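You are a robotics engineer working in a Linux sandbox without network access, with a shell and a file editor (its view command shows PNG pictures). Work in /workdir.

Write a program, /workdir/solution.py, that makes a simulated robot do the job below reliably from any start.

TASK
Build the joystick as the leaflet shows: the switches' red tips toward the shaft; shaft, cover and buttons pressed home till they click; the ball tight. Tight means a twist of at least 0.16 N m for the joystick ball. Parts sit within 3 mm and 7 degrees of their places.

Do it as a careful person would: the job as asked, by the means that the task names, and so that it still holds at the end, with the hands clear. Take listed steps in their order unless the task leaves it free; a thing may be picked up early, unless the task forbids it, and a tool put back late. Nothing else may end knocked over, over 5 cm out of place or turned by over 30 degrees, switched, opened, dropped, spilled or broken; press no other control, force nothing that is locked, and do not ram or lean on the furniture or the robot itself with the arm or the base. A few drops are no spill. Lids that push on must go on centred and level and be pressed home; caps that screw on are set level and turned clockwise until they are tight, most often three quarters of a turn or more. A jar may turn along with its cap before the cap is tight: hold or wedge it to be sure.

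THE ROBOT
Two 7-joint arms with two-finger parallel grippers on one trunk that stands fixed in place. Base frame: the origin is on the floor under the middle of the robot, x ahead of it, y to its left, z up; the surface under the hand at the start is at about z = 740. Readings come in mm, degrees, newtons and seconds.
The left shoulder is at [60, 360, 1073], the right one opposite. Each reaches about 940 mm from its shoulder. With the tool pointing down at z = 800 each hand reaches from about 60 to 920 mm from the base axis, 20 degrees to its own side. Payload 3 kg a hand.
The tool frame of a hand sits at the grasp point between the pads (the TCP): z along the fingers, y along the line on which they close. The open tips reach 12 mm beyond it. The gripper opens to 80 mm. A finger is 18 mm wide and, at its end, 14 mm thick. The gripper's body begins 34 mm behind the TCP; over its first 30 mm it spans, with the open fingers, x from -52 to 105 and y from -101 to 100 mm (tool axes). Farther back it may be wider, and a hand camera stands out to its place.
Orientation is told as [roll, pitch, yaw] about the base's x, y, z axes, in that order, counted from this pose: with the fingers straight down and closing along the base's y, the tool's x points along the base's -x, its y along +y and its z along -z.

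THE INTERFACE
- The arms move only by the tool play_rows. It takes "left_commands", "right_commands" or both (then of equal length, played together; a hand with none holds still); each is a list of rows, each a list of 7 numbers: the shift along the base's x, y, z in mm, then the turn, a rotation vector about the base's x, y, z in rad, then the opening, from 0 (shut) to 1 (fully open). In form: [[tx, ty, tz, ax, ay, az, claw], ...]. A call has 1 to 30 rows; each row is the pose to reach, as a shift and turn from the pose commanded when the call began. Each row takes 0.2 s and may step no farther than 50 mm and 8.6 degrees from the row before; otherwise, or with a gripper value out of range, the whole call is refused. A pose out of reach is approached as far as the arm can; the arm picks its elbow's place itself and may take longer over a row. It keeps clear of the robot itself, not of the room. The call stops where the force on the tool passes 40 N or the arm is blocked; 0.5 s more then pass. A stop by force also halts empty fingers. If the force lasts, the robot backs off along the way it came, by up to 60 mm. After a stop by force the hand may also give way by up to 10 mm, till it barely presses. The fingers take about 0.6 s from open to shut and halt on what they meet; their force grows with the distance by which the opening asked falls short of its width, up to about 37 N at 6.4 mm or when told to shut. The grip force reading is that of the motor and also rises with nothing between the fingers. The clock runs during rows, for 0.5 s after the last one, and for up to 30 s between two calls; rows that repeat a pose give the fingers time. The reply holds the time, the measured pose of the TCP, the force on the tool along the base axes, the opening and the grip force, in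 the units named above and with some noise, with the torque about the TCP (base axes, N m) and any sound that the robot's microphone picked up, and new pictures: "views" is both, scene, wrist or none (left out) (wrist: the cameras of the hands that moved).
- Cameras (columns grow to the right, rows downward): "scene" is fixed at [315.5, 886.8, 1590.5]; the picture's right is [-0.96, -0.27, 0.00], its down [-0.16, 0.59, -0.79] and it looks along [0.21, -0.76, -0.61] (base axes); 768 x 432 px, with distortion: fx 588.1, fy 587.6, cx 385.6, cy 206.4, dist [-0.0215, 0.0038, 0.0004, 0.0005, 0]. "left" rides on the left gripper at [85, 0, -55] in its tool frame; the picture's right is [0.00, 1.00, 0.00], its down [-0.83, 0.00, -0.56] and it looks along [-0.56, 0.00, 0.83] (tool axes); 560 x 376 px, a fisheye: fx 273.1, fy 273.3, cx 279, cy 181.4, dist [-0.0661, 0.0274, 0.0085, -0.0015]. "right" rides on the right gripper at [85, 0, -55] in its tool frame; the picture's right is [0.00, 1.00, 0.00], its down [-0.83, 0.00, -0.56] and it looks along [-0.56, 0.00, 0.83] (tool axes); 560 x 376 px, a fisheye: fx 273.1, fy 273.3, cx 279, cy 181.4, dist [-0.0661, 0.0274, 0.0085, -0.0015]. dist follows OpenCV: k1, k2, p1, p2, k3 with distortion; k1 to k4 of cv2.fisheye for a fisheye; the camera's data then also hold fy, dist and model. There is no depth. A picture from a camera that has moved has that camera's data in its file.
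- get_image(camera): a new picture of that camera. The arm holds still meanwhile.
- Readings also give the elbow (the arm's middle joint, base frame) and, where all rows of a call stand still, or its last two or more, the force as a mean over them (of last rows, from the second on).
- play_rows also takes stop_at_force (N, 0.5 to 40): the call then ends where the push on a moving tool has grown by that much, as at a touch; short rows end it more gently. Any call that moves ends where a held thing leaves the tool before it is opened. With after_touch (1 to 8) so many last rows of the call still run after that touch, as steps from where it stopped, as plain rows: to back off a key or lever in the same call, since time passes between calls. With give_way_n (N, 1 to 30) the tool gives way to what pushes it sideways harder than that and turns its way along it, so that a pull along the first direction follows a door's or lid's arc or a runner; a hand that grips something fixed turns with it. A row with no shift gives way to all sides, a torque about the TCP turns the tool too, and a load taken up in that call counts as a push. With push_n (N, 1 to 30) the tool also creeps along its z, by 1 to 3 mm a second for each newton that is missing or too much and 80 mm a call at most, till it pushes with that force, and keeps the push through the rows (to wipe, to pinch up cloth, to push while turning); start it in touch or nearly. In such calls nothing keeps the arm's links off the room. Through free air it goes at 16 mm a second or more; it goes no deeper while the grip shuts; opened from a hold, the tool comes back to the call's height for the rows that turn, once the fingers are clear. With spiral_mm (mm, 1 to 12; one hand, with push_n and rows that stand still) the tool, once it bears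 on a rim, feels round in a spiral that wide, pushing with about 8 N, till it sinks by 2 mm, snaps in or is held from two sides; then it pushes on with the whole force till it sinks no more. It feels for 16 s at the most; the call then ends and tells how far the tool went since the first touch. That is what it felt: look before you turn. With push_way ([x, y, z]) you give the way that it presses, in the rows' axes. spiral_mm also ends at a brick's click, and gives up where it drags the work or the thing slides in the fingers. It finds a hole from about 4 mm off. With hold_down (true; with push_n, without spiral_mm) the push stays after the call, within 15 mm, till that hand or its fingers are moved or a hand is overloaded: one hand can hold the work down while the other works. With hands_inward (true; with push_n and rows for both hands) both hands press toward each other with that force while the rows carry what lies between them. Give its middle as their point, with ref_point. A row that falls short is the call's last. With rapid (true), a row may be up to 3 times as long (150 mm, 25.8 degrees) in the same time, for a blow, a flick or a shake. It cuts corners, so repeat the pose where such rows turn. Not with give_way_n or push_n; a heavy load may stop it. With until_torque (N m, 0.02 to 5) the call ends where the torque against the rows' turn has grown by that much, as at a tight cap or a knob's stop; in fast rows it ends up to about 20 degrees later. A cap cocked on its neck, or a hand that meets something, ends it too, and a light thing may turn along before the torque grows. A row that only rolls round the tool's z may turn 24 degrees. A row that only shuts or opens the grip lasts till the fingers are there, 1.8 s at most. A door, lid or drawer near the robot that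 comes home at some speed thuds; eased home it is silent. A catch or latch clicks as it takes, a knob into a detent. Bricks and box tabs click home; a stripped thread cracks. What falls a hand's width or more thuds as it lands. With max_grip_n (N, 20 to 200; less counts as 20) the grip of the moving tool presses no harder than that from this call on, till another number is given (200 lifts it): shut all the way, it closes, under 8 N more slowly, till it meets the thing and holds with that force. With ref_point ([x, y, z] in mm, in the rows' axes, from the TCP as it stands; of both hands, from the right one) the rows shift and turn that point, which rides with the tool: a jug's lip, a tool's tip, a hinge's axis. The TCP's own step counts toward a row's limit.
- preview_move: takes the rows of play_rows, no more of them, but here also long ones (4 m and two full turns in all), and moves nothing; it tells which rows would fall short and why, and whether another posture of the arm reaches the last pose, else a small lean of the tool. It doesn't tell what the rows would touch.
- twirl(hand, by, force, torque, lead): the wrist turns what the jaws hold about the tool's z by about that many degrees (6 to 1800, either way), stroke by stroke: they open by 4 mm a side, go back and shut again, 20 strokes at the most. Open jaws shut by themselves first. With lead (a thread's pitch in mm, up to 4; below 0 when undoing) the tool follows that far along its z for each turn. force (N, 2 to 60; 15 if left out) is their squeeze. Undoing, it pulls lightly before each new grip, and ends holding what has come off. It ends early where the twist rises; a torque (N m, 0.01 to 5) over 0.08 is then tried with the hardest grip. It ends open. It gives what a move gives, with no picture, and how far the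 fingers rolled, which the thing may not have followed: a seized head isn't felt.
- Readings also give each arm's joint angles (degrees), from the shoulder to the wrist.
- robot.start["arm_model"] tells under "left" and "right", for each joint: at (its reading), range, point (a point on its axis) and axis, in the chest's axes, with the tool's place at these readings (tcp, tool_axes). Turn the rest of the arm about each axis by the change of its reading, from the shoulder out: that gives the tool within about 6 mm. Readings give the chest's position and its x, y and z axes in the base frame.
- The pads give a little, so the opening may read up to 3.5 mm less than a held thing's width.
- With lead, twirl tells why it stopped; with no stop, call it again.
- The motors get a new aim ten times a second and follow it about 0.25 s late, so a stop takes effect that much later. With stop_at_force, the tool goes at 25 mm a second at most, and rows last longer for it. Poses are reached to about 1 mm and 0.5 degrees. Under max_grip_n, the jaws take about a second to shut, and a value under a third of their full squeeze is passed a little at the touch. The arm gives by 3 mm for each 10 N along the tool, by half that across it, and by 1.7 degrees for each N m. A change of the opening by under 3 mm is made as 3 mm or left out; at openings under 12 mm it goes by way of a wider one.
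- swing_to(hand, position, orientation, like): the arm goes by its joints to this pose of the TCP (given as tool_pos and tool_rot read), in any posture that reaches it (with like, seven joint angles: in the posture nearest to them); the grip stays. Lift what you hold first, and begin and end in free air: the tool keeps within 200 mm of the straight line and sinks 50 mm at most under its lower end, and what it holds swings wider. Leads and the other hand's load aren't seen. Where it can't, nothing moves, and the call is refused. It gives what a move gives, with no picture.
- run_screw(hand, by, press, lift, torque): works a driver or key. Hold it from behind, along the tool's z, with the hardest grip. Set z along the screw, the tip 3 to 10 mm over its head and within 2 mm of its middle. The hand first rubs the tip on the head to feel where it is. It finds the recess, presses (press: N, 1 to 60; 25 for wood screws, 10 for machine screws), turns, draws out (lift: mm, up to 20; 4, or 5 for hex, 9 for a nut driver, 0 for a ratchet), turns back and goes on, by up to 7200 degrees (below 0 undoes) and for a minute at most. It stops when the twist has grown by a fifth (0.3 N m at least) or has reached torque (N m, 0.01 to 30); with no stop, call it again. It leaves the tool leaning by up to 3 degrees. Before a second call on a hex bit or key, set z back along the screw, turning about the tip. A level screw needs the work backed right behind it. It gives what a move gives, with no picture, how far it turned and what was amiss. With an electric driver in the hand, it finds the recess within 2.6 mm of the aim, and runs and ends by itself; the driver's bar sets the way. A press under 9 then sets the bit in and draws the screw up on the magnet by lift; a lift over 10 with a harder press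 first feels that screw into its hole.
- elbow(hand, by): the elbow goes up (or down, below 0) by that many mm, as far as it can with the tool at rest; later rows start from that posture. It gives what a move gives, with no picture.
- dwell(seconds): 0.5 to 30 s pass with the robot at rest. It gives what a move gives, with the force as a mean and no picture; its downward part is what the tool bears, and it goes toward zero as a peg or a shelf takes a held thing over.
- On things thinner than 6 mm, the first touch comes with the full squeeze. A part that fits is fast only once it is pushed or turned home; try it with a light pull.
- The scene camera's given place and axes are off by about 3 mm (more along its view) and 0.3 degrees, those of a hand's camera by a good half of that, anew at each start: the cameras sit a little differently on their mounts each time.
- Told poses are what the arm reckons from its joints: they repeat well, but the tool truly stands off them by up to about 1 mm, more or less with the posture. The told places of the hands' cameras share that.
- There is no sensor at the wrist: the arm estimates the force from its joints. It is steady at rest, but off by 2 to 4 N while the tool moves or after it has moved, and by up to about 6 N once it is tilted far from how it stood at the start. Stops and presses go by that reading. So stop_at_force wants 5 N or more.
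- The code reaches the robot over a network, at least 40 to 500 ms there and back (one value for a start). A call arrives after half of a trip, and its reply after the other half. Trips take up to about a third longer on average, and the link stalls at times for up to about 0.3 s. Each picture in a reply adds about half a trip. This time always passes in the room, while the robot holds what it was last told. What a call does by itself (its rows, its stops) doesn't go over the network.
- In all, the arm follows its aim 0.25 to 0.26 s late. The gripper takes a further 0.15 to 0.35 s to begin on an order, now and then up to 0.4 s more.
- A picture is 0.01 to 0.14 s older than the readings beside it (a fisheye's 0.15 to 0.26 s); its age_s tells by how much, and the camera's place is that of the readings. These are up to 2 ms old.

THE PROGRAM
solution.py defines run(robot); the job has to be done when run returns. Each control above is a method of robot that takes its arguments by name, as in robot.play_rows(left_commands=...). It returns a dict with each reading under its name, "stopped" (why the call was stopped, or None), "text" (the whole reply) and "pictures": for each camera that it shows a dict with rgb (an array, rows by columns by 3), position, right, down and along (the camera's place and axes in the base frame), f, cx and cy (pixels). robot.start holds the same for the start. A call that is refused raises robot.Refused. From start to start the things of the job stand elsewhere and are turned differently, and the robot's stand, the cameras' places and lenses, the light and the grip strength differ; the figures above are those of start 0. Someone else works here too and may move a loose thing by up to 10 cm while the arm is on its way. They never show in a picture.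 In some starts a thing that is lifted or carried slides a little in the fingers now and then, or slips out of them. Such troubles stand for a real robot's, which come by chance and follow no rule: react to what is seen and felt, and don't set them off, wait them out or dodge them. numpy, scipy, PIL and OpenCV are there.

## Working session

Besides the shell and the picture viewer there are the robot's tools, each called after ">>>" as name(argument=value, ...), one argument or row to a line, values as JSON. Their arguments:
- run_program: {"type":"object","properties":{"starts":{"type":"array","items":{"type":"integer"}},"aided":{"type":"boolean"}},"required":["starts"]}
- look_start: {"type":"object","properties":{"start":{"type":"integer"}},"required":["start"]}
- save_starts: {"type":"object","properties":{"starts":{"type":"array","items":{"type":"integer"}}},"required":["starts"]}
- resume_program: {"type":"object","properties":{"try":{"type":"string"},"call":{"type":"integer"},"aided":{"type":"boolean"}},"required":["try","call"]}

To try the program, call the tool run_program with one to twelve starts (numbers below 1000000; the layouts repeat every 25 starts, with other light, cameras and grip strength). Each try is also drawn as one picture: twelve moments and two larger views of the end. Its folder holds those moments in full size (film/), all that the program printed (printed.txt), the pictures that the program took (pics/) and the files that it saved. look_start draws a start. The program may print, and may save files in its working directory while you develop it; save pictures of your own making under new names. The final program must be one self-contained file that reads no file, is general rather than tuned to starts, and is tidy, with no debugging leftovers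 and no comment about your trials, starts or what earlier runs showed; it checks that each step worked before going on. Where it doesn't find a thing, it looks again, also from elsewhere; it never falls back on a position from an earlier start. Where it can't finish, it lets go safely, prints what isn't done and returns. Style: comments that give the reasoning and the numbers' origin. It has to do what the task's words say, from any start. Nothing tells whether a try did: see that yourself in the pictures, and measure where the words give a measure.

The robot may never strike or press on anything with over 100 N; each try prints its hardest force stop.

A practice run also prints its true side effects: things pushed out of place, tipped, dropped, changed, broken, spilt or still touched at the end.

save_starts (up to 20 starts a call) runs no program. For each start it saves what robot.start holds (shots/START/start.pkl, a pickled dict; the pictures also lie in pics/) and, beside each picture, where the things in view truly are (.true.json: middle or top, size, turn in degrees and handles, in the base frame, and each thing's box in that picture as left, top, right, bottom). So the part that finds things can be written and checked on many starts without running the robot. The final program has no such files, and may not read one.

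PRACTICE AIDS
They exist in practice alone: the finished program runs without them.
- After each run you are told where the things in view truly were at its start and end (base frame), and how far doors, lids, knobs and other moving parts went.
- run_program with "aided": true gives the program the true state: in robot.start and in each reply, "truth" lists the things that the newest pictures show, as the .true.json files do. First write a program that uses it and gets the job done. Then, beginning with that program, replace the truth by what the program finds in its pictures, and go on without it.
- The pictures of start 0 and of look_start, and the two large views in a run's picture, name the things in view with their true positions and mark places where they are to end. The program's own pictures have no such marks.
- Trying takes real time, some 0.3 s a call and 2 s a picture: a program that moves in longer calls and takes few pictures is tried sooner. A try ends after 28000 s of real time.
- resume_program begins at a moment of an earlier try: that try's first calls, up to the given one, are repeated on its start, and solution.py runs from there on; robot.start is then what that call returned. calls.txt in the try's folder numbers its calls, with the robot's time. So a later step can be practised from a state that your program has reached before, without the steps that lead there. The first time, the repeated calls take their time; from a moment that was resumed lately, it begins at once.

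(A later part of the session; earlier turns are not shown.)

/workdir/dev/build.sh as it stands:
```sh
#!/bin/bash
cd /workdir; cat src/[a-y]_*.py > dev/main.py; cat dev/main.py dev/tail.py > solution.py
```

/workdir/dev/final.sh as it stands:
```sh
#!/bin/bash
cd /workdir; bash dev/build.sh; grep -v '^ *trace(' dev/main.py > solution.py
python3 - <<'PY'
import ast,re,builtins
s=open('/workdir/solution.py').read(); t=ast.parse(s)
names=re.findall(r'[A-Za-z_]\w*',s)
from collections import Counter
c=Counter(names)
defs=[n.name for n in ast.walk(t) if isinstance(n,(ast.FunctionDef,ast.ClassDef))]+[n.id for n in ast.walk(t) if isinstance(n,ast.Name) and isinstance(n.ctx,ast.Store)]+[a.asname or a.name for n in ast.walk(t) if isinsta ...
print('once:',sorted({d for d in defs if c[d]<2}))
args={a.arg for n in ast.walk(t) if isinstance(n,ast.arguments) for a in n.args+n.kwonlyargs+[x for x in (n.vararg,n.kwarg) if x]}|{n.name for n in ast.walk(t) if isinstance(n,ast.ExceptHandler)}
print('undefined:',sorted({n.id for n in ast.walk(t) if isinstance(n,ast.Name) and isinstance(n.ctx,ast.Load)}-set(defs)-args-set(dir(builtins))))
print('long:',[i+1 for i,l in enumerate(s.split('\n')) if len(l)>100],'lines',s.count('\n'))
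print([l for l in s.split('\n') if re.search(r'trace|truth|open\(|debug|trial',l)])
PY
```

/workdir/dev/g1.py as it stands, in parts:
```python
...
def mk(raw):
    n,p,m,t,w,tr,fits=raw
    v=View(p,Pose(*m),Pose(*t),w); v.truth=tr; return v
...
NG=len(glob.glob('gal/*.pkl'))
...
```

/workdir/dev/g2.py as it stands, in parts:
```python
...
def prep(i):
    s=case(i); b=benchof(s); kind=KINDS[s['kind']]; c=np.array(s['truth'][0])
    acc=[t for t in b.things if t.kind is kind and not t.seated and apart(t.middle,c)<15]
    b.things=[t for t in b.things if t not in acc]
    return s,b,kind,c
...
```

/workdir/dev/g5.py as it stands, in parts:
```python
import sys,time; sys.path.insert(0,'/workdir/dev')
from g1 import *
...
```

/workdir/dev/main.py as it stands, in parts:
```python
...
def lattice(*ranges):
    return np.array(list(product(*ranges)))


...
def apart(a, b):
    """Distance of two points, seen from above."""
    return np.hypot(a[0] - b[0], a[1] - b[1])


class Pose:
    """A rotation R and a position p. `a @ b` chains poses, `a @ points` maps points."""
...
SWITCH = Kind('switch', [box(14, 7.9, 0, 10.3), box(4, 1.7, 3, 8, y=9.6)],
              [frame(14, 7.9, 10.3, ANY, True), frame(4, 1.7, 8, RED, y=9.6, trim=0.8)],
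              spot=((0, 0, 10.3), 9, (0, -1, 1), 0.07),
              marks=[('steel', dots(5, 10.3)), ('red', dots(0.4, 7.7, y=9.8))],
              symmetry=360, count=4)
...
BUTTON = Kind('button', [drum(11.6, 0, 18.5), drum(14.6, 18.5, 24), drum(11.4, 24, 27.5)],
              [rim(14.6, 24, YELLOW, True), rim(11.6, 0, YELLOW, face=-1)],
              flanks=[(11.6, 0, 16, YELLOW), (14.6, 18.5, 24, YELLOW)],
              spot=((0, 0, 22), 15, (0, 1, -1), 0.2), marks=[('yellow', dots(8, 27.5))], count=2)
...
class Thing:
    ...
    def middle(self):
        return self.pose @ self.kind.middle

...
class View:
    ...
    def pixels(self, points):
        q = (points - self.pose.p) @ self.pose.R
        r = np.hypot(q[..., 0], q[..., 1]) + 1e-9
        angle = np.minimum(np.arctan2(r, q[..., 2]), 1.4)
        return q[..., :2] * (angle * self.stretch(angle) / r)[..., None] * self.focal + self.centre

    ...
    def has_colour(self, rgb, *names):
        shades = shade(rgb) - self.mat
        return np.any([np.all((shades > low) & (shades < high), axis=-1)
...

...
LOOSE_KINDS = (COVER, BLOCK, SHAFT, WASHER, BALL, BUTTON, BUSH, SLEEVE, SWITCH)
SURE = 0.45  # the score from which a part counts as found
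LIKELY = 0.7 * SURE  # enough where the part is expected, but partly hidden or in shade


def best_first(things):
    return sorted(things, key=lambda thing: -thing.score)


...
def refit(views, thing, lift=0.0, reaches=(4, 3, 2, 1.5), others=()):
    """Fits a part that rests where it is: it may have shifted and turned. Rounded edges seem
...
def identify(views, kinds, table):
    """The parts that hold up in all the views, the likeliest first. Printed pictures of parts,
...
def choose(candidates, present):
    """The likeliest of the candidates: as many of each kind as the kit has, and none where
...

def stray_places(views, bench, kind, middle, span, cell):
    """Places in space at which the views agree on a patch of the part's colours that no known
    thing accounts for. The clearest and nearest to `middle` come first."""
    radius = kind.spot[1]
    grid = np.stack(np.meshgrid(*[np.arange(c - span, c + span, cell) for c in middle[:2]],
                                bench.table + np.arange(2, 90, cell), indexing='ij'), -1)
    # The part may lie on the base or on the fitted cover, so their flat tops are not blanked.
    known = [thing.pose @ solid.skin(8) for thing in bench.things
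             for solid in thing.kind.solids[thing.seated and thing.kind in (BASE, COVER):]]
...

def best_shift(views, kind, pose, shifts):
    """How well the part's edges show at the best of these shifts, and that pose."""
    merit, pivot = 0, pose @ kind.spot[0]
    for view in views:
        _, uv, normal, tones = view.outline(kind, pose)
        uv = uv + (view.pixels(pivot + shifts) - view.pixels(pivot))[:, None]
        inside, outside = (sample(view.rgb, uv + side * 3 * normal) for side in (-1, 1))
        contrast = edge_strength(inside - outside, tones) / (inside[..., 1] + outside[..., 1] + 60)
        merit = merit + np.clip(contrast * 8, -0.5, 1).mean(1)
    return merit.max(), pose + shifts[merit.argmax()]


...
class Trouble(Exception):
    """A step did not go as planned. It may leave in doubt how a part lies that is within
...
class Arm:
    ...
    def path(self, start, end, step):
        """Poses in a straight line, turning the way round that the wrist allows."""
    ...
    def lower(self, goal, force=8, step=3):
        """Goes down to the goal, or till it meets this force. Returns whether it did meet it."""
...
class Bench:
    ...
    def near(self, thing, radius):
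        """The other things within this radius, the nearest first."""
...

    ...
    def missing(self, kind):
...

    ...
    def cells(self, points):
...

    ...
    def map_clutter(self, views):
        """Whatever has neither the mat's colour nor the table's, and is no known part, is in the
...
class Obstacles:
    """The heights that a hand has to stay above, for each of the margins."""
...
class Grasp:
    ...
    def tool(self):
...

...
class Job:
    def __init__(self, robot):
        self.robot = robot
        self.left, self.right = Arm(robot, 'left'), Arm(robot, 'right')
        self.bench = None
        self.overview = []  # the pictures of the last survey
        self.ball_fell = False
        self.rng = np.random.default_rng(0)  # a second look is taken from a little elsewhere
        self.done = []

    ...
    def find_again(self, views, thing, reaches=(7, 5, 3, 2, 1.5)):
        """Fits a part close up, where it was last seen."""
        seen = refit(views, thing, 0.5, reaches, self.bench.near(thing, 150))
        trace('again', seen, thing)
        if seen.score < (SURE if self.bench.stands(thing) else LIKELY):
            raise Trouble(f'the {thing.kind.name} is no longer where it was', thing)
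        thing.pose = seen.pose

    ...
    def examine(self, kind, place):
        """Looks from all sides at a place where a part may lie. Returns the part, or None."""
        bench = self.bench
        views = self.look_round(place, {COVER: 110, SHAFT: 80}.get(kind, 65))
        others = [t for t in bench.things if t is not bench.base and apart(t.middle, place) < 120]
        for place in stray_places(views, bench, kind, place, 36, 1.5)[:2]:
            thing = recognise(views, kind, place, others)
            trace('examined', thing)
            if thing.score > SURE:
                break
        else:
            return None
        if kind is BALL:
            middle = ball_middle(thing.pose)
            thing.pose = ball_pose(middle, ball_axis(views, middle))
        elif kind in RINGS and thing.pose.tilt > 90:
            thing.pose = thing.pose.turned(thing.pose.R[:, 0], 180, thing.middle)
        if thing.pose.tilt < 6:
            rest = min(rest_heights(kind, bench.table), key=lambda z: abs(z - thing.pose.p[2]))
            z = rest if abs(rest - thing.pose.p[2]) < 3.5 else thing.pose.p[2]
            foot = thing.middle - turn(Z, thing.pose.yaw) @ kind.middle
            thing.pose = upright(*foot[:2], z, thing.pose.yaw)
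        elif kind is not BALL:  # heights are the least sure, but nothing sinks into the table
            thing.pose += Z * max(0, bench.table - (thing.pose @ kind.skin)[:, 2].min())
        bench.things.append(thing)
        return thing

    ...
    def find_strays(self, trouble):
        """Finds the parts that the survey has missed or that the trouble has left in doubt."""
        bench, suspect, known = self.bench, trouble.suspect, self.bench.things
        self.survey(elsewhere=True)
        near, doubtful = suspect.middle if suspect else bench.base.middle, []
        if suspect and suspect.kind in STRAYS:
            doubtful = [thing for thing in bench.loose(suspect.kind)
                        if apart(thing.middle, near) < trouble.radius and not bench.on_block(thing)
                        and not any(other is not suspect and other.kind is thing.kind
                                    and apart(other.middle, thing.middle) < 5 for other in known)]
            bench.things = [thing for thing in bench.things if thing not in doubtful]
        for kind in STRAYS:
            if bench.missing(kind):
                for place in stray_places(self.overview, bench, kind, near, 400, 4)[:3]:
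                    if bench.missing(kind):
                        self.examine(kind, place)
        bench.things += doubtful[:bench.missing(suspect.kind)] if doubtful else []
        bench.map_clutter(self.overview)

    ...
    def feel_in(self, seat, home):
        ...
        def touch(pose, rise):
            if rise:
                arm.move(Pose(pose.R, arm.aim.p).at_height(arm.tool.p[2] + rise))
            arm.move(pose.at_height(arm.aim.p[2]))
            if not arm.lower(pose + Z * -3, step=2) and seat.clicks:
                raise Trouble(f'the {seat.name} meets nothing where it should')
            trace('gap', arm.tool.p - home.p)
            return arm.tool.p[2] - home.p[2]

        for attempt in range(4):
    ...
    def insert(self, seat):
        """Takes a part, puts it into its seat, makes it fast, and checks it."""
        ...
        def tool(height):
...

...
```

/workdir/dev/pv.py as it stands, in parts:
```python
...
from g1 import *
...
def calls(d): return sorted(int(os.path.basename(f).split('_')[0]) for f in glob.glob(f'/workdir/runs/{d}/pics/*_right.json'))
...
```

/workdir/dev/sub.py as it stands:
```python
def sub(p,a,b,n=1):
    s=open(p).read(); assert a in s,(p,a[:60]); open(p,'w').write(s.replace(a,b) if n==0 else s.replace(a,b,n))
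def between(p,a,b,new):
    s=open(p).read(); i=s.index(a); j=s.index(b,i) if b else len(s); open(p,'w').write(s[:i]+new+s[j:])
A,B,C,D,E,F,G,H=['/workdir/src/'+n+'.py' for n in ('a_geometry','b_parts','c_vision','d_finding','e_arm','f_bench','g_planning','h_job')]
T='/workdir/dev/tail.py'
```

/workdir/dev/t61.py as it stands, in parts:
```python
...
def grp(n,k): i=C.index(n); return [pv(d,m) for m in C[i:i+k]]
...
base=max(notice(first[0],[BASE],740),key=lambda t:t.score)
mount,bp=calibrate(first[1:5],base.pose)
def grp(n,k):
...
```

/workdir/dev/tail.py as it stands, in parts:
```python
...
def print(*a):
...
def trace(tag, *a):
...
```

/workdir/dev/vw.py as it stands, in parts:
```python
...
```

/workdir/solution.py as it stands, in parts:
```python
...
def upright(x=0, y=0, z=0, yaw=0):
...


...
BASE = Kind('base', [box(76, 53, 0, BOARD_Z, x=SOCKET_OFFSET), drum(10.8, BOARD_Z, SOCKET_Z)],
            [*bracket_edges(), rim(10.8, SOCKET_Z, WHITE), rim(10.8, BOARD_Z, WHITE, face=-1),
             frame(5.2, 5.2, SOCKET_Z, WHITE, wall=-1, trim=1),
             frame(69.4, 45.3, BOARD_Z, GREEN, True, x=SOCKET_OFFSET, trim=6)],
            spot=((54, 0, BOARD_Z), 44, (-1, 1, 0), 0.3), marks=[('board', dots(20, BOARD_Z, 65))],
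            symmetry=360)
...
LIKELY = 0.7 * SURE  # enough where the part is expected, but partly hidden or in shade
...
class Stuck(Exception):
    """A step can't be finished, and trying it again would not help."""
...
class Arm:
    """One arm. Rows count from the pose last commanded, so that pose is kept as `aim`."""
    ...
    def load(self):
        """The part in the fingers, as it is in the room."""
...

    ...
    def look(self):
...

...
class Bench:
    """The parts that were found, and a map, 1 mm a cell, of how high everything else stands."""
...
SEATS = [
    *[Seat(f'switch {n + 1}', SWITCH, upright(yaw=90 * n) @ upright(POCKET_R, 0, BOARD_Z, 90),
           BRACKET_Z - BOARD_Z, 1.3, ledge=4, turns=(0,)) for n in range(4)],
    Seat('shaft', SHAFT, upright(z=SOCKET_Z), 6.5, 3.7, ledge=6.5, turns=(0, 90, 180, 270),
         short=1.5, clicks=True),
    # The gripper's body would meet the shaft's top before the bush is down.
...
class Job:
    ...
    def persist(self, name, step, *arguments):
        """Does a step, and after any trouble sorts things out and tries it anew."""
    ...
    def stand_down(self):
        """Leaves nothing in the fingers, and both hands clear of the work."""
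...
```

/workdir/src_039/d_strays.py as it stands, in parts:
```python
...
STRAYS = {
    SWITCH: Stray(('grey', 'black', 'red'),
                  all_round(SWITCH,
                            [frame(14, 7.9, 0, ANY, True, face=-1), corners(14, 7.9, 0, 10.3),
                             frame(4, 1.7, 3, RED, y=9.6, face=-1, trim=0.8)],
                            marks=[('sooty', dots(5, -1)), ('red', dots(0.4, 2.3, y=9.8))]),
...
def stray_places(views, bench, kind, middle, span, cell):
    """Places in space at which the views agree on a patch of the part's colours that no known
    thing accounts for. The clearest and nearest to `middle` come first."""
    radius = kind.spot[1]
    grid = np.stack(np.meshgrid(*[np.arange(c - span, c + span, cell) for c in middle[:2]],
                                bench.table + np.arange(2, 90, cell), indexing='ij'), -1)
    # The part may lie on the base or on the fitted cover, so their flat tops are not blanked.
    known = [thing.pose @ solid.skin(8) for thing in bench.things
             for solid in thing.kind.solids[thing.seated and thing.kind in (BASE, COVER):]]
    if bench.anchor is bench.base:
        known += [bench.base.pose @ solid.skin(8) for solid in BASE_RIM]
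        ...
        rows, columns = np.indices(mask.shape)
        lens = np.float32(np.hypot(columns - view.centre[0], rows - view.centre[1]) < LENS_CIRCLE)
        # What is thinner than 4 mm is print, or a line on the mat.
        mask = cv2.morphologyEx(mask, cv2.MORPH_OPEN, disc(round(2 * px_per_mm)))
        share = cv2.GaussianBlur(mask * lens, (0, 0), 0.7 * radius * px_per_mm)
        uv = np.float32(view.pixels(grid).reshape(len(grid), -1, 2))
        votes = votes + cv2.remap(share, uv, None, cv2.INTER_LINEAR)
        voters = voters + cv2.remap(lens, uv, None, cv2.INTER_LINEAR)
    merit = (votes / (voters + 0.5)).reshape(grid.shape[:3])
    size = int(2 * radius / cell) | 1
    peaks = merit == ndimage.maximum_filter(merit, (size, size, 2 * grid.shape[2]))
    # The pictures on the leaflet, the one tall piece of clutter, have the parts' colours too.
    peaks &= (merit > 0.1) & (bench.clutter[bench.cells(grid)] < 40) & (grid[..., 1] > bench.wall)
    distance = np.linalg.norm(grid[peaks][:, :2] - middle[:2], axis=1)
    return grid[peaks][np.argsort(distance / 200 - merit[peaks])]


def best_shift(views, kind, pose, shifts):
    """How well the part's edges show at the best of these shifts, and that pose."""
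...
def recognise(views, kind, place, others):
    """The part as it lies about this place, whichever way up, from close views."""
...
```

```bash
cd /workdir; cat > /tmp/e4.py <<'EOF'
import sys; sys.path.insert(0,'/workdir/dev')
from sub import *
S='/workdir/src/d_strays.py'
sub(H,"""            if not arm.lower(pose + Z * -3, step=2) and seat.clicks:
                raise Trouble(f'the {seat.name} meets nothing where it should')
            trace('gap', arm.tool.p - home.p)
""","""            arm.lower(pose + Z * -3, step=2)
            trace('gap', arm.tool.p - home.p)
            if seat.clicks and arm.tool.p[2] < home.p[2] - 1.8:  # it can't be home before its click
                raise Trouble(f'the {seat.name} meets nothing where it should')
""")
sub(S,"""    merit = (votes / (voters + 0.5)).reshape(grid.shape[:3])
""","""    # A part rests on something. What seems to hover is the floor, seen past the table's edge.
    ceiling = (Obstacles(bench).heights[-1][bench.cells(grid)]
               + 1.4 * np.linalg.norm(kind.skin - kind.middle, axis=1).max())
    merit = (votes / (voters + 0.5)).reshape(grid.shape[:3]) * (grid[..., 2] < ceiling)
""")
sub(S,"""    distance = np.linalg.norm(grid[peaks][:, :2] - middle[:2], axis=1)
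    return grid[peaks][np.argsort(distance / 200 - merit[peaks])]
""","""    places = grid[peaks]
    distance = np.linalg.norm(places[:, :2] - middle[:2], axis=1)
    return places[np.argsort(distance / 400 - merit[peaks] - 0.4 * bench.mat[bench.cells(places)])]
""")
sub(S,"The clearest and nearest to `middle` come first.","The clearest come first, and those on the mat and near `middle`.")
sub(D,"""LIKELY = 0.7 * SURE  # enough where the part is expected, but partly hidden or in shade
""","""LIKELY = 0.7 * SURE  # enough where the part is expected, but partly hidden or in shade
FAINT = 0.45 * SURE  # enough in a patch of the part's colours: it may rock, or lie wedged
""")
sub(H,"""        for place in stray_places(views, bench, kind, place, 36, 1.5)[:2]:
            thing = recognise(views, kind, place, others)
            trace('examined', thing)
            if thing.score > SURE:
                break
        else:
            return None
""","""        thing = Thing(kind, Pose(), 0.0)
        for patch in stray_places(views, bench, kind, place, 36, 1.5)[:2]:
            if thing.score < SURE:
                thing = best_first([thing, recognise(views, kind, patch, others)])[0]
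                trace('examined', thing)
        if thing.score < FAINT:
            self.vain.append(place)
            return None
""")
sub(H,"""        self.ball_fell = False
""","""        self.vain = []  # the places at which a part was looked for and not found
        self.ball_fell = False
""")
sub(H,"""                for place in stray_places(self.overview, bench, kind, near, 400, 4)[:3]:
""","""                places = stray_places(self.overview, bench, kind, near, 400, 4)[:8]
                for place in sorted(places, key=vain_looks)[:3]:
""")
sub(H,"""        bench, suspect, known = self.bench, trouble.suspect, self.bench.things
""","""        def vain_looks(place):
            return sum(apart(place, other) < 20 for other in self.vain)

        bench, suspect, known = self.bench, trouble.suspect, self.bench.things
""")
sub(H,"""        seen = refit(views, thing, 0.5, reaches, self.bench.near(thing, 150))
        trace('again', seen, thing)
""","""        others = self.bench.near(thing, 150)
        seen = refit(views, thing, 0.5, reaches, others)
        if thing.fallen and seen.score < SURE:  # a round part may have rolled on
            shifts = lattice(range(-14, 15, 2), range(-14, 15, 2), [0])
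            _, pose = best_shift(views[-1:], STRAYS[thing.kind].model, thing.pose, shifts)
            seen = best_first([seen, refit(views[-1:], Thing(thing.kind, pose), 0.5, reaches, others)])[0]
        trace('again', seen, thing)
""")
EOF
python3 /tmp/e4.py; bash dev/build.sh; cat dev/g5.py
```

```text
import sys,time; sys.path.insert(0,'/workdir/dev')
from g1 import *
from g2 import prep
ims=[]
for i in (map(int,sys.argv[2:]) if len(sys.argv)>2 else range(NG)):
    s,b,kind,c=prep(i); t0=time.time()
    P=stray_places([mk(r) for r in s['survey']],b,kind,s['at'],300,4)
    d=np.linalg.norm(P-c,axis=1); rank=int(np.argmax(d<40))
    close=[mk(r) for r in s['close']]
    Q=stray_places(close,b,kind,P[rank],20,1.5)
    others=[t for t in b.things if t.kind is not BASE and apart(t.middle,Q[0])<120]
    t=recognise(close,kind,Q[0],others)
    print(i,s['kind'],'rank',rank,'truth tilt',s['truth'][1],'yaw',s['truth'][2],'| tilt %.0f yaw %.0f'%(t.pose.tilt,t.pose.yaw),(t.middle-c).round(1),'s %.2f'%t.score,'%.0fs'%(time.time()-t0),flush=True)
    im=draw(close[0],[Thing(STRAYS[kind].model,t.pose)],3,10); f=170/max(im.shape[:2]); im=cv2.resize(im,None,fx=f,fy=f,interpolation=cv2.INTER_AREA); im=np.pad(im,((0,172-im.shape[0]),(0,172-im.shape[1]),(0,0))); cv2.putText(im,str(i),(2,12),0,.45,(255,255,255)); ims.append(im)
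while len(ims)%8: ims.append(ims[0]*0)
cv2.imwrite(sys.argv[1],np.vstack([np.hstack(ims[i:i+8]) for i in range(0,len(ims),8)]))
```

```bash
cd /workdir; python3 - <<'EOF'
import sys; sys.path.insert(0,'/workdir/dev')
from sub import *
sub(H,"        if thing.score < FAINT:\n","        if thing.score < (FAINT if bench.mat[bench.cells(place)] else SURE):\n")
sub(H,"""            seen = best_first([seen, refit(views[-1:], Thing(thing.kind, pose), 0.5, reaches, others)])[0]
""","""            rolled = refit(views[-1:], Thing(thing.kind, pose), 0.5, reaches, others)
            seen = rolled if rolled.score > seen.score + 0.1 else seen
""")
sub(D,"FAINT = 0.45 * SURE  # enough in a patch of the part's colours: it may rock, or lie wedged","FAINT = 0.45 * SURE  # enough in a patch of its colours on the mat: it may rock, or lie wedged")
EOF
bash dev/build.sh; ls gal/*.pkl | wc -l; N=$(ls gal/*.pkl | wc -l)
cat > dev/t63.py <<'EOF'
import sys; sys.path.insert(0,'/workdir/dev')
from t61 import *
for n,upto,kind in ((96,0,SWITCH),(293,3,SWITCH),(575,3,SWITCH),(1292,7,BUTTON),(1391,8,BUTTON),(1459,8,BUTTON),(1732,8,BUTTON)):
    b=bench(upto); S=grp(n,7)
    b.things=choose(identify(S,[k for k in LOOSE_KINDS if b.missing(k)],b.table),b.things); b.map_clutter(S)
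    print(n,kind.name,stray_places(S,b,kind,b.base.middle,400,4)[:5].round().tolist(),flush=True)
EOF
(timeout 400 python3 dev/g5.py /tmp/a.png $(seq 0 $((N*2/3))) > /tmp/a.txt 2>&1 & (timeout 150 python3 dev/t63.py; timeout 300 python3 dev/g5.py /tmp/b.png $(seq $((N*2/3+1)) $((N-1)))) > /tmp/b.txt 2>&1; wait); cat /tmp/a.txt /tmp/b.txt
```

```text
37
0 button rank 0 truth tilt 0 yaw -93.0 | tilt 0 yaw 18 [-0.   0.8  1.1] s 0.58 2s
1 button rank 0 truth tilt 81 yaw 91.0 | tilt 80 yaw 0 [-0.6  0.5  1.2] s 0.55 2s
2 washer rank 0 truth tilt 180 yaw 133.0 | tilt 1 yaw 12 [-0.6  1.3  1.6] s 0.76 1s
3 sleeve rank 0 truth tilt 18 yaw -2.0 | tilt 17 yaw 2 [-0.4  0.8  1.3] s 0.66 1s
4 ball rank 0 truth tilt 120 yaw 2.0 | tilt 0 yaw 0 [-0.1 -0.1  3.5] s 0.69 0s
5 switch rank 0 truth tilt 0 yaw -104.0 | tilt 1 yaw -103 [-0.4  0.3  0.9] s 0.75 2s
6 switch rank 0 truth tilt 0 yaw -47.0 | tilt 1 yaw -48 [ 0.3 -0.1  1.2] s 0.70 2s
7 shaft rank 0 truth tilt 0 yaw -29.0 | tilt 0 yaw 5 [ 0.1 -0.4  0.1] s 0.76 4s
8 switch rank 0 truth tilt 0 yaw -20.0 | tilt 1 yaw -20 [-0.6 -0.8  1.9] s 0.65 3s
9 switch rank 0 truth tilt 22 yaw -162.0 | tilt 21 yaw -162 [0.3 0.1 1.8] s 0.64 2s
10 switch rank 0 truth tilt 0 yaw -135.0 | tilt 0 yaw -134 [ 0.2 -0.4  1.6] s 0.66 2s
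11 shaft rank 0 truth tilt 102 yaw 131.0 | tilt 102 yaw 113 [-0.4  0.2  1.4] s 0.63 4s
12 switch rank 0 truth tilt 0 yaw 52.0 | tilt 2 yaw 51 [-0.   1.1  1.8] s 0.66 2s
13 switch rank 0 truth tilt 0 yaw -81.0 | tilt 1 yaw -80 [0.2 1.  2.2] s 0.67 3s
14 shaft rank 3 truth tilt 118 yaw 172.0 | tilt 119 yaw 126 [-0.   2.1  1.4] s 0.61 4s
15 switch rank 0 truth tilt 180 yaw 71.0 | tilt 177 yaw 71 [ 0.7 -0.3  0.8] s 0.58 2s
16 switch rank 0 truth tilt 180 yaw 51.0 | tilt 177 yaw 51 [ 0.1 -0.1  0.4] s 0.60 2s
17 switch rank 1 truth tilt 0 yaw -81.0 | tilt 1 yaw -82 [-0.6 -0.4  0.9] s 0.64 2s
18 shaft rank 0 truth tilt 102 yaw 12.0 | tilt 103 yaw -94 [-0.5 -0.8  0.4] s 0.53 4s
19 bush rank 0 truth tilt 0 yaw 92.0 | tilt 2 yaw 0 [-0.3  1.2  0.4] s 0.62 1s
20 cover rank 0 truth tilt 15 yaw -25.0 | tilt 14 yaw -25 [0.6 0.6 0.6] s 0.84 6s
21 bush rank 0 truth tilt 90 yaw 155.0 | tilt 90 yaw 163 [-0.5  0.2  1.1] s 0.69 1s
22 cover rank 1 truth tilt 27 yaw -35.0 | tilt 27 yaw -35 [-0.6 -0.5  0.9] s 0.81 6s
23 bush rank 0 truth tilt 0 yaw 166.0 | tilt 1 yaw -24 [-0.3  0.3 -0.2] s 0.61 1s
24 cover rank 0 truth tilt 10 yaw -99.0 | tilt 10 yaw -99 [-0.5 -0.4  0.9] s 0.76 6s
96 switch [[657.0, -98.0, 766.0], [329.0, -182.0, 758.0], [321.0, -194.0, 746.0], [345.0, -310.0, 782.0], [337.0, -322.0, 770.0]]
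293 switch [[657.0, -98.0, 766.0], [429.0, -214.0, 786.0], [373.0, -318.0, 762.0], [417.0, -254.0, 754.0], [393.0, -458.0, 790.0]]
575 switch [[653.0, -98.0, 766.0], [393.0, -282.0, 786.0], [381.0, -298.0, 770.0], [417.0, -218.0, 754.0], [373.0, -310.0, 758.0]]
1292 button [[661.0, -166.0, 774.0], [701.0, -170.0, 782.0], [549.0, 142.0, 766.0], [409.0, -182.0, 790.0], [405.0, -42.0, 766.0]]
1391 button [[661.0, -170.0, 782.0], [421.0, -194.0, 790.0], [897.0, -258.0, 778.0], [401.0, -70.0, 750.0], [389.0, -150.0, 746.0]]
1459 button [[657.0, -170.0, 782.0], [561.0, 134.0, 758.0], [913.0, -102.0, 790.0], [901.0, -258.0, 790.0], [401.0, -150.0, 750.0]]
1732 button [[565.0, 110.0, 762.0], [425.0, -66.0, 758.0], [893.0, -258.0, 774.0], [913.0, -98.0, 786.0], [417.0, -170.0, 762.0]]
25 switch rank 0 truth tilt 180 yaw -6.0 | tilt 177 yaw -6 [-0.   0.2  2.5] s 0.66 2s
26 switch rank 0 truth tilt 0 yaw 165.0 | tilt 1 yaw 165 [-0.1  0.1  2.5] s 0.59 3s
27 switch rank 0 truth tilt 0 yaw -129.0 | tilt 1 yaw -130 [-0.   0.6  2.5] s 0.65 3s
28 shaft rank 1 truth tilt 102 yaw 140.0 | tilt 102 yaw -107 [-0.5  0.2  2.3] s 0.60 4s
29 switch rank 0 truth tilt 166 yaw 51.0 | tilt 165 yaw 51 [ 0.6 -0.9  0.4] s 0.59 2s
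30 switch rank 0 truth tilt 0 yaw 157.0 | tilt 0 yaw 157 [ 0.6 -1.1  1.6] s 0.57 2s
31 switch rank 0 truth tilt 0 yaw 12.0 | tilt 1 yaw 11 [-0.1 -0.9  1.3] s 0.69 2s
32 shaft rank 0 truth tilt 102 yaw -44.0 | tilt 103 yaw 71 [ 0.7 -0.1  0.4] s 0.64 4s
33 button rank 1 truth tilt 0 yaw -159.0 | tilt 1 yaw -0 [ 1.2 -0.7  0.8] s 0.53 2s
34 washer rank 0 truth tilt 0 yaw -14.0 | tilt 1 yaw -12 [ 1.8 -0.3  1.4] s 0.68 1s
35 sleeve rank 0 truth tilt 0 yaw -91.0 | tilt 1 yaw -0 [0.9 0.1 1.2] s 0.76 1s
36 ball rank 0 truth tilt 0 yaw -29.0 | tilt 0 yaw 0 [ 0.7 -0.3  1.8] s 0.61 1s
```

```bash
cd /workdir; python3 - <<'EOF'
import sys; sys.path.insert(0,'/workdir/dev')
from sub import *
S='/workdir/src/d_strays.py'
sub(S,"""    distance = np.linalg.norm(places[:, :2] - middle[:2], axis=1)
    return places[np.argsort(distance / 400 - merit[peaks] - 0.4 * bench.mat[bench.cells(places)])]
""","""    far = np.minimum(np.linalg.norm(places[:, :2] - middle[:2], axis=1) / 200, 0.6)
    return places[np.argsort(far - merit[peaks] - 0.4 * bench.mat[bench.cells(places)])]
""")
EOF
bash dev/build.sh
cat > dev/t64.py <<'EOF'
import sys; sys.path.insert(0,'/workdir/dev')
from t61 import *
from g2 import prep
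out=[]
for i in range(NG):
    s,b,kind,c=prep(i)
    P=stray_places([mk(r) for r in s['survey']],b,kind,s['at'],300,4)
    d=np.linalg.norm(P-c,axis=1); out.append(int(np.argmax(d<40)) if (d<40).any() else -1)
print(out)
b=bench(8); S=grp(1391,7)
b.things=choose(identify(S,[k for k in LOOSE_KINDS if b.missing(k)],b.table),b.things); b.map_clutter(S)
print([ps(t) for t in b.things if not t.seated])
ims=[]
for v in S:
    m=v.has_colour(v.rgb,'yellow'); im=v.rgb.copy(); im2=v.rgb.copy(); im2[m]=(255,0,255)
    u=v.pixels(np.array([535,130,752.])).astype(int); R=40
    ims.append(np.vstack([cv2.resize(np.pad(x,((R,R),(R,R),(0,0)))[max(u[1],0):max(u[1],0)+2*R,max(u[0],0):max(u[0],0)+2*R,::-1].astype(np.uint8),(160,160)) if 0<=u[0]<560 and 0<=u[1]<376 else np.zeros((160,160,3),np.uint8) for x in (im,im2)]))
cv2.imwrite('m.png',np.hstack(ims))
EOF
python3 dev/t64.py
```

```text
[0, 0, 0, 0, 0, 0, 0, 0, 0, 0, 0, 0, 0, 0, 11, 0, 0, 0, 2, 0, 1, 0, 1, 0, 1, 0, 0, 0, 1, 0, 0, 0, 0, 2, 0, 0, 0]
['washer (639.83,-326.58,751.00) yaw 0.0 tilt 0.0 s=0.81', 'sleeve (565.41,-356.03,740.00) yaw 0.0 tilt 0.0 s=0.80', 'block (647.21,-263.91,740.00) yaw -96.6 tilt 0.0 s=0.72', 'ball (575.46,-257.54,740.00) yaw 0.0 tilt 0.0 s=0.69', 'button (566.44,170.91,740.00) yaw 0.0 tilt 0.0 s=0.47']
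```

View /workdir/m.png

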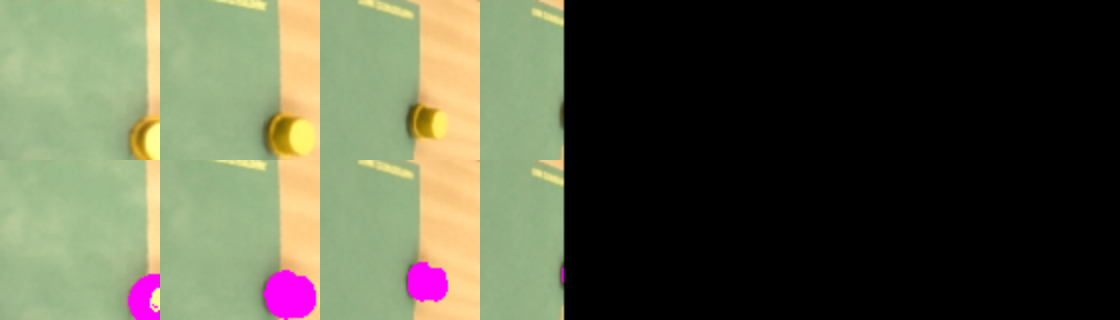

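```bash
cd /workdir; cat > dev/t65.py <<'EOF'
import sys; sys.path.insert(0,'/workdir/dev')
from g1 import *
from g2 import prep
import main,re
old=open('/workdir/dev/final_039.py').read(); src=old[old.index('def stray_places'):old.index('def best_shift')].replace('stray_places','old_places'); exec(src,main.__dict__)
for i in (14,18,20,22,24,28,33,17):
    s,b,kind,c=prep(i); V=[mk(r) for r in s['survey']]
    r=[]
    for f in (main.old_places,stray_places):
        P=f(V,b,kind,s['at'],300,4); d=np.linalg.norm(P-c,axis=1); r.append(int(np.argmax(d<40)) if (d<40).any() else -1)
    print(i,kind.name,r,'true',c,'at',np.round(s['at']),'mat',b.mat[b.cells(c)],P[:4].round().tolist(),P[r[1]].round())
EOF
python3 dev/t65.py
```

```text
14 shaft [2, 11] true [ 689. -276.  757.] at [ 636. -218.  818.] mat True [[352.0, -374.0, 811.0], [336.0, -398.0, 787.0], [628.0, -262.0, 763.0], [504.0, 46.0, 743.0]] [ 688. -262.  767.]
18 shaft [0, 2] true [ 553. -334.  749.] at [ 626. -297.  816.] mat True [[354.0, -545.0, 814.0], [326.0, -417.0, 770.0], [558.0, -353.0, 754.0], [654.0, -281.0, 758.0]] [ 558. -353.  754.]
20 cover [0, 1] true [ 711. -136.  776.] at [ 665. -132.  883.] mat True [[397.0, -384.0, 802.0], [689.0, -116.0, 794.0], [417.0, -212.0, 826.0], [365.0, -292.0, 746.0]] [ 689. -116.  794.]
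22 cover [0, 1] true [648. -73. 790.] at [629. -77. 883.] mat True [[361.0, -269.0, 818.0], [633.0, -41.0, 794.0], [361.0, -369.0, 762.0], [365.0, -117.0, 822.0]] [633. -41. 794.]
24 cover [0, 1] true [ 702. -118.  776.] at [ 713. -140.  882.] mat True [[413.0, -360.0, 826.0], [705.0, -92.0, 794.0], [413.0, -212.0, 822.0], [429.0, -432.0, 794.0]] [705. -92. 794.]
28 shaft [1, 1] true [ 798. -112.  749.] at [ 725. -127.  818.] mat True [[677.0, -163.0, 767.0], [785.0, -123.0, 755.0], [429.0, -375.0, 771.0], [425.0, -423.0, 743.0]] [ 785. -123.  755.]
33 button [2, 2] true [ 819. -231.  754.] at [ 681. -140.  865.] mat True [[661.0, -168.0, 779.0], [701.0, -172.0, 783.0], [821.0, -232.0, 759.0], [397.0, -68.0, 751.0]] [ 821. -232.  759.]
17 switch [0, 0] true [ 655. -286.  760.] at [ 633. -254.  795.] mat True [[653.0, -282.0, 758.0], [717.0, -210.0, 750.0], [349.0, -494.0, 742.0], [361.0, -350.0, 746.0]] [ 653. -282.  758.]
```

```bash
cd /workdir; python3 - <<'EOF'
import sys; sys.path.insert(0,'/workdir/dev')
from sub import *
S='/workdir/src/d_strays.py'
sub(S,"""    far = np.minimum(np.linalg.norm(places[:, :2] - middle[:2], axis=1) / 200, 0.6)
    return places[np.argsort(far - merit[peaks] - 0.4 * bench.mat[bench.cells(places)])]
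""","""    distance = np.linalg.norm(places[:, :2] - middle[:2], axis=1)
    off_mat = ndimage.distance_transform_edt(~bench.mat)[bench.cells(places)]
    return places[np.argsort(distance / 200 + off_mat / 40 - merit[peaks])]
""")
EOF
bash dev/build.sh; (python3 dev/t64.py | head -1 > /tmp/a.txt & timeout 200 python3 dev/t63.py > /tmp/b.txt; wait); cat /tmp/a.txt /tmp/b.txt
```

```text
[0, 0, 0, 0, 0, 0, 0, 0, 0, 0, 0, 0, 0, 0, 2, 0, 0, 0, 0, 0, 0, 0, 0, 0, 0, 0, 0, 0, 1, 0, 0, 0, 0, 2, 0, 0, 0]
96 switch [[657.0, -98.0, 766.0], [433.0, -150.0, 762.0], [433.0, -266.0, 754.0], [429.0, -222.0, 742.0], [433.0, -314.0, 746.0]]
293 switch [[657.0, -98.0, 766.0], [429.0, -214.0, 786.0], [433.0, -58.0, 754.0], [897.0, -138.0, 766.0], [429.0, -306.0, 762.0]]
575 switch [[653.0, -98.0, 766.0], [445.0, -22.0, 762.0], [889.0, -138.0, 762.0], [429.0, -190.0, 762.0], [885.0, -298.0, 762.0]]
1292 button [[661.0, -166.0, 774.0], [701.0, -170.0, 782.0], [549.0, 142.0, 766.0], [893.0, -258.0, 774.0], [409.0, -182.0, 790.0]]
1391 button [[661.0, -170.0, 782.0], [421.0, -194.0, 790.0], [897.0, -258.0, 778.0], [909.0, -98.0, 790.0], [401.0, -70.0, 750.0]]
1459 button [[657.0, -170.0, 782.0], [561.0, 134.0, 758.0], [429.0, -194.0, 790.0], [901.0, -258.0, 790.0], [897.0, -330.0, 762.0]]
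1732 button [[565.0, 110.0, 762.0], [425.0, -66.0, 758.0], [893.0, -258.0, 774.0], [417.0, -170.0, 762.0], [913.0, -98.0, 786.0]]
```

```bash
cd /workdir; python3 - <<'EOF'
import sys; sys.path.insert(0,'/workdir/dev')
from sub import *
sub(H,"(FAINT if bench.mat[bench.cells(place)] else SURE)","(FAINT if bench.mat[bench.cells(place)] else LIKELY)")
EOF
bash dev/build.sh; sed -n '1283,1293p' runs/039_start102/calls.txt; python3 - <<'EOF'
import sys; sys.path.insert(0,'/workdir/dev')
from t61 import *
pickle.dump((mount.R,mount.p,bp.R,bp.p),open('/workdir/dev/s102.pkl','wb'))
EOF
cat dev/exp.py >> solution.py; cat >> solution.py <<'EOF'
def _run(robot):
    t0 = time.time(); look = Arm.look
    def guarded(self):
        if time.time() - t0 > 800: raise Stuck('time')
        return look(self)
    Arm.look = guarded
    mR, mp, bR, bp = pickle.load(open('/workdir/dev/s102.pkl', 'rb')); bp = Pose(bR, bp)
    job = Job(robot); job.right.mount = Pose(mR, mp)
    for a in (job.left, job.right): a.opening = a.width
    b = job.bench = Bench(Thing(BASE, bp, seated=True)); b.things += [Thing(s.kind, bp @ s.pose, seated=True) for s in SEATS[:7]]
    job.done = SEATS[:7]
    first = [Trouble('slip', Thing(BUTTON, upright(540, 100, 800)), np.inf)]
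    def step(seat):
        if first: raise first.pop()
        job.insert(seat)
    for seat in SEATS[7:9]: job.persist(seat.name, step, seat)
    job.stand_down()
EOF
```

```text
1283 2607.8 s get_image
1284 2611.6 s play_rows
1285 2613.1 s dwell
1286 2613.3 s get_image
1287 2620.1 s play_rows
1288 2621.5 s swing_to
1289 2622.0 s preview_move
1290 2624.9 s play_rows
1291 2626.3 s dwell
1292 2626.6 s get_image
1293 2628.9 s play_rows
```

```bash
cd /workdir; python3 - <<'EOF'
import sys; sys.path.insert(0,'/workdir/dev')
from pv import *
C=[c for c in calls('039_start102') if c>0]
L=[l.split() for l in open('runs/039_start102/calls.txt')]
G=[int(l[0]) for l in L if l[-1]=='get_image']
print(len(C),len(G)); n=G[C.index(1292)]; print(n); print(*[' '.join(l) for l in L[n-16:n]],sep='\n')
EOF
```

```text
471 471
1225
1210 2467.1 s play_rows
1211 2468.8 s play_rows
1212 2470.2 s dwell
1213 2470.5 s get_image
1214 2471.6 s play_rows
1215 2474.6 s play_rows
1216 2476.3 s play_rows
1217 2478.0 s play_rows
1218 2479.6 s play_rows
1219 2481.2 s play_rows
1220 2484.0 s play_rows
1221 2485.0 s swing_to
1222 2487.0 s play_rows
1223 2490.1 s play_rows
1224 2491.6 s dwell
1225 2491.8 s get_image
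```

>>> resume_program(
  try="039_start102",
  call=1221,
  aided=true,
)

```text
start 102: the program ran to its end; ended at 2812 s after 188 calls; force stops 0; side effects: none; picture: runs/040_start102/film.png
truly, at the start (base frame, mm): micro switch middle [584.0, -177.0, 745.0], turned -65.0 degrees; micro switch middle [542.0, -406.0, 745.0], turned 89.0 degrees; micro switch middle [556.0, -6.0, 745.0], turned 140.0 degrees; micro switch middle [506.0, -84.0, 745.0], turned -4.0 degrees; centring bush middle [657.0, 29.0, 747.0], turned 108.0 degrees; dust washer middle [639.0, -325.0, 752.0], turned -97.0 degrees; shaft sleeve middle [564.0, -354.0, 746.0], turned -15.0 degrees; joystick shaft middle [646.0, -263.0, 777.0], turned -97.0 degrees; joystick cover middle [729.0, 123.0, 763.0], turned -170.0 degrees; fire button middle [502.0, 127.0, 754.0], turned -66.0 degrees; fire button middle [531.0, -138.0, 754.0], turned 114.0 degrees; joystick ball middle [575.0, -257.0, 756.0], turned -15.0 degrees; parts block middle [643.0, -294.0, 745.0], turned -97.0 degrees; blue adapter middle [650.0, 275.0, 748.0], turned -98.0 degrees; joystick base middle [680.0, -130.0, 750.0], turned -90.0 degrees; white kit box right front ear middle [560.0, 352.0, 741.0], turned to -0.0 degrees (shut 90.0, open 0.0)
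truly, at the end (base frame, mm): micro switch middle [680.0, -80.0, 760.0], turned 180.0 degrees; micro switch middle [706.0, -105.0, 760.0], turned 90.0 degrees; micro switch middle [655.0, -105.0, 760.0], turned -90.0 degrees; micro switch middle [680.0, -131.0, 760.0], turned 0.0 degrees; centring bush middle [680.0, -105.0, 773.0], turned 93.0 degrees; dust washer middle [639.0, -325.0, 752.0], turned -97.0 degrees; shaft sleeve middle [564.0, -354.0, 746.0], turned -15.0 degrees; joystick shaft middle [680.0, -106.0, 788.0], turned 1.0 degrees; joystick cover middle [680.0, -130.0, 772.0], turned -90.0 degrees; fire button middle [659.0, -172.0, 781.0], turned -123.0 degrees; fire button middle [701.0, -172.0, 781.0], turned 100.0 degrees; joystick ball middle [575.0, -257.0, 756.0], turned -15.0 degrees; joystick base middle [680.0, -130.0, 750.0], turned -90.0 degrees; parts block middle [643.0, -294.0, 745.0], turned -97.0 degrees; leaflet middle [982.0, -112.0, 873.0], turned -94.0 degrees; white kit box inner wall middle [513.0, 460.0, 741.0], turned to 0.0 degrees (shut 90.0, open 0.0)
truly, parts that move: white kit box right front ear turns from 90 (shut) to 0 (open) degrees: -0 at the start, -0 to -0 on the way, -0 at the end; white kit box inner wall turns from 90 (shut) to 0 (open) degrees: 0 at the start, 0 to 0 on the way, 0 at the end; white kit box wall top turns from 90 (shut) to 0 (open) degrees: -0 at the start, -0 to -0 on the way, -0 at the end; white kit box right side turns from 90 (shut) to 0 (open) degrees: 0 at the start, 0 to 0 on the way, 0 at the end; white kit box right back ear turns from 90 (shut) to 0 (open) degrees: 0 at the start, 0 to 0 on the way, 0 at the end
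 2808 v34 pressed [0.39, -0.61, 0.8] 1
clock 2812 real 438 cpu 21
```

```bash
cd /workdir; cut -c1-170 runs/040_start102/log.txt
```

```text
== button 1 #0 t=0
button 1: slip
 2552 v10 examined button(560.7,160.1,768.2 y168.1 t176.0 s0.37)
  TRUTH ([561.0, 160.0, 753.0], 179, -40.0) is button(560.7,160.1,768.2 y168.1 t176.0 s0.37)
 2582 v14 examined button(531.8,-137.5,740.2 y0.0 t0.1 s0.46)
  TRUTH ([531.0, -138.0, 754.0], 0, 114.0) is button(531.8,-137.5,740.0 y0.0 t0.0 s0.46)
 2582 v14 fetch right button(560.7,160.1,768.2 y168.1 t176.0 s0.37) 25 27.40 [561.01, 59.78, 763.37] 103.58
 2597 v15 again button(559.2,178.9,768.2 y160.2 t176.0 s0.73) d [-1.41, 18.87, 0.0] [-0.0, -0.0, -7.9]
 2600 v16 again button(560.4,179.6,768.2 y158.5 t176.0 s0.56) d [1.3, 0.68, 0.0] [-0.0, -0.0, -1.7]
 2652 v20 examined button(570.0,56.8,751.0 y173.1 t78.5 s0.43)
  TRUTH ([558.0, 64.0, 754.0], 80, -116.0) is button(570.0,56.8,751.3 y173.1 t78.5 s0.43)
 2652 v20 fetch right button(570.0,56.8,751.3 y173.1 t78.5 s0.43) 20 27.40 [561.01, 59.78, 743.0] 0.49
 2661 v21 again button(570.4,57.4,751.3 y174.1 t78.5 s0.46) d [0.26, 0.37, 0.0] [-0.0, -0.0, 1.1]
 2664 v22 again button(571.6,57.2,751.3 y175.0 t78.5 s0.65) d [1.07, -0.41, 0.0] [0.0, -0.0, 0.9]
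 2713 v26 examined button(562.6,57.6,740.2 y0.0 t0.6 s0.46)
  TRUTH ([562.0, 58.0, 754.0], 0, -93.0) is button(562.6,57.8,740.0 y0.0 t0.0 s0.46)
 2725 v27 base cover(680.2,-105.4,748.5 y-89.4 t0.0 s0.89) d [-0.55, 0.27, 0.0] [0.0, 0.0, 0.3]
 2731 v28 again button(531.7,-137.5,740.0 y0.0 t0.0 s0.81) d [-0.12, -0.03, 0.0] [0.0, 0.0, -0.0]
 2735 v29 again button(531.8,-137.1,740.0 y0.0 t0.0 s0.59) d [0.08, 0.44, 0.0] [0.0, 0.0, 0.0]
 2750 v30 base cover(680.5,-105.2,748.5 y-89.7 t0.0 s0.84) d [0.21, 0.26, 0.0] [0.0, 0.0, -0.2]
 2756 v30 gap [0.37, -0.05, 2.1]
   #157 play_rows stopped in row 17 (right hand): the force on the tool changed by as much as was asked; the commanded pose now lies on the row's line, as far along as  h
 2760 v30 pressed [0.27, -0.65, -0.1] 1
== button 2 #159 t=2763
 2772 v31 base cover(680.3,-105.1,748.5 y-89.6 t0.0 s0.92) d [-0.19, 0.13, 0.0] [0.0, 0.0, 0.1]
 2779 v32 again button(562.5,58.3,740.0 y0.0 t0.0 s0.85) d [-0.12, 0.47, 0.0] [0.0, 0.0, 0.0]
 2782 v33 again button(562.6,58.5,740.0 y0.0 t0.0 s0.68) d [0.05, 0.21, 0.0] [0.0, 0.0, 0.0]
 2798 v34 base cover(680.5,-104.9,748.5 y-89.7 t0.0 s0.86) d [0.18, 0.13, 0.0] [0.0, 0.0, -0.2]
   #184 play_rows stopped in row 18 (right hand): the force on the tool changed by as much as was asked; the commanded pose now lies on the row's line, as far along as  h
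 2804 v34 gap [0.29, -0.61, 0.8]
 2808 v34 pressed [0.39, -0.61, 0.8] 1
clock 2812 real 438 cpu 21
```

```bash
cd /workdir; bash dev/final.sh; diff dev/final_039.py solution.py
```

```text
once: ['__add__', '__matmul__', '__post_init__', 'run']
undefined: []
long: [] lines 2191
[]
609a610
> FAINT = 0.45 * SURE  # enough in a patch of its colours on the mat: it may rock, or lie wedged
754c755
<     thing accounts for. The clearest and nearest to `middle` come first."""
---
>     thing accounts for. The clearest come first, and those on the mat and near `middle`."""
778c779,782
<     merit = (votes / (voters + 0.5)).reshape(grid.shape[:3])
---
>     # A part rests on something. What seems to hover is the floor, seen past the table's edge.
>     ceiling = (Obstacles(bench).heights[-1][bench.cells(grid)]
>                + 1.4 * np.linalg.norm(kind.skin - kind.middle, axis=1).max())
>     merit = (votes / (voters + 0.5)).reshape(grid.shape[:3]) * (grid[..., 2] < ceiling)
783,784c787,790
<     distance = np.linalg.norm(grid[peaks][:, :2] - middle[:2], axis=1)
<     return grid[peaks][np.argsort(distance / 200 - merit[peaks])]
---
>     places = grid[peaks]
>     distance = np.linalg.norm(places[:, :2] - middle[:2], axis=1)
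>     off_mat = ndimage.distance_transform_edt(~bench.mat)[bench.cells(places)]
>     return places[np.argsort(distance / 200 + off_mat / 40 - merit[peaks])]
1571a1578
>         self.vain = []  # the places at which a part was looked for and not found
1685c1692,1698
<         seen = refit(views, thing, 0.5, reaches, self.bench.near(thing, 150))
---
>         others = self.bench.near(thing, 150)
>         seen = refit(views, thing, 0.5, reaches, others)
>         if thing.fallen and seen.score < SURE:  # a round part may have rolled on
>             shifts = lattice(range(-14, 15, 2), range(-14, 15, 2), [0])
>             _, pose = best_shift(views[-1:], STRAYS[thing.kind].model, thing.pose, shifts)
>             rolled = refit(views[-1:], Thing(thing.kind, pose), 0.5, reaches, others)
>             seen = rolled if rolled.score > seen.score + 0.1 else seen
1851,1855c1864,1869
<         for place in stray_places(views, bench, kind, place, 36, 1.5)[:2]:
<             thing = recognise(views, kind, place, others)
<             if thing.score > SURE:
<                 break
<         else:
---
>         thing = Thing(kind, Pose(), 0.0)
>         for patch in stray_places(views, bench, kind, place, 36, 1.5)[:2]:
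>             if thing.score < SURE:
>                 thing = best_first([thing, recognise(views, kind, patch, others)])[0]
>         if thing.score < (FAINT if bench.mat[bench.cells(place)] else LIKELY):
>             self.vain.append(place)
1929a1944,1946
>         def vain_looks(place):
>             return sum(apart(place, other) < 20 for other in self.vain)
> 
1941c1958,1959
<                 for place in stray_places(self.overview, bench, kind, near, 400, 4)[:3]:
---
>                 places = stray_places(self.overview, bench, kind, near, 400, 4)[:8]
>                 for place in sorted(places, key=vain_looks)[:3]:
1997c2015,2016
<             if not arm.lower(pose + Z * -3, step=2) and seat.clicks:
---
>             arm.lower(pose + Z * -3, step=2)
>             if seat.clicks and arm.tool.p[2] < home.p[2] - 1.8:  # it can't be home before its click
```

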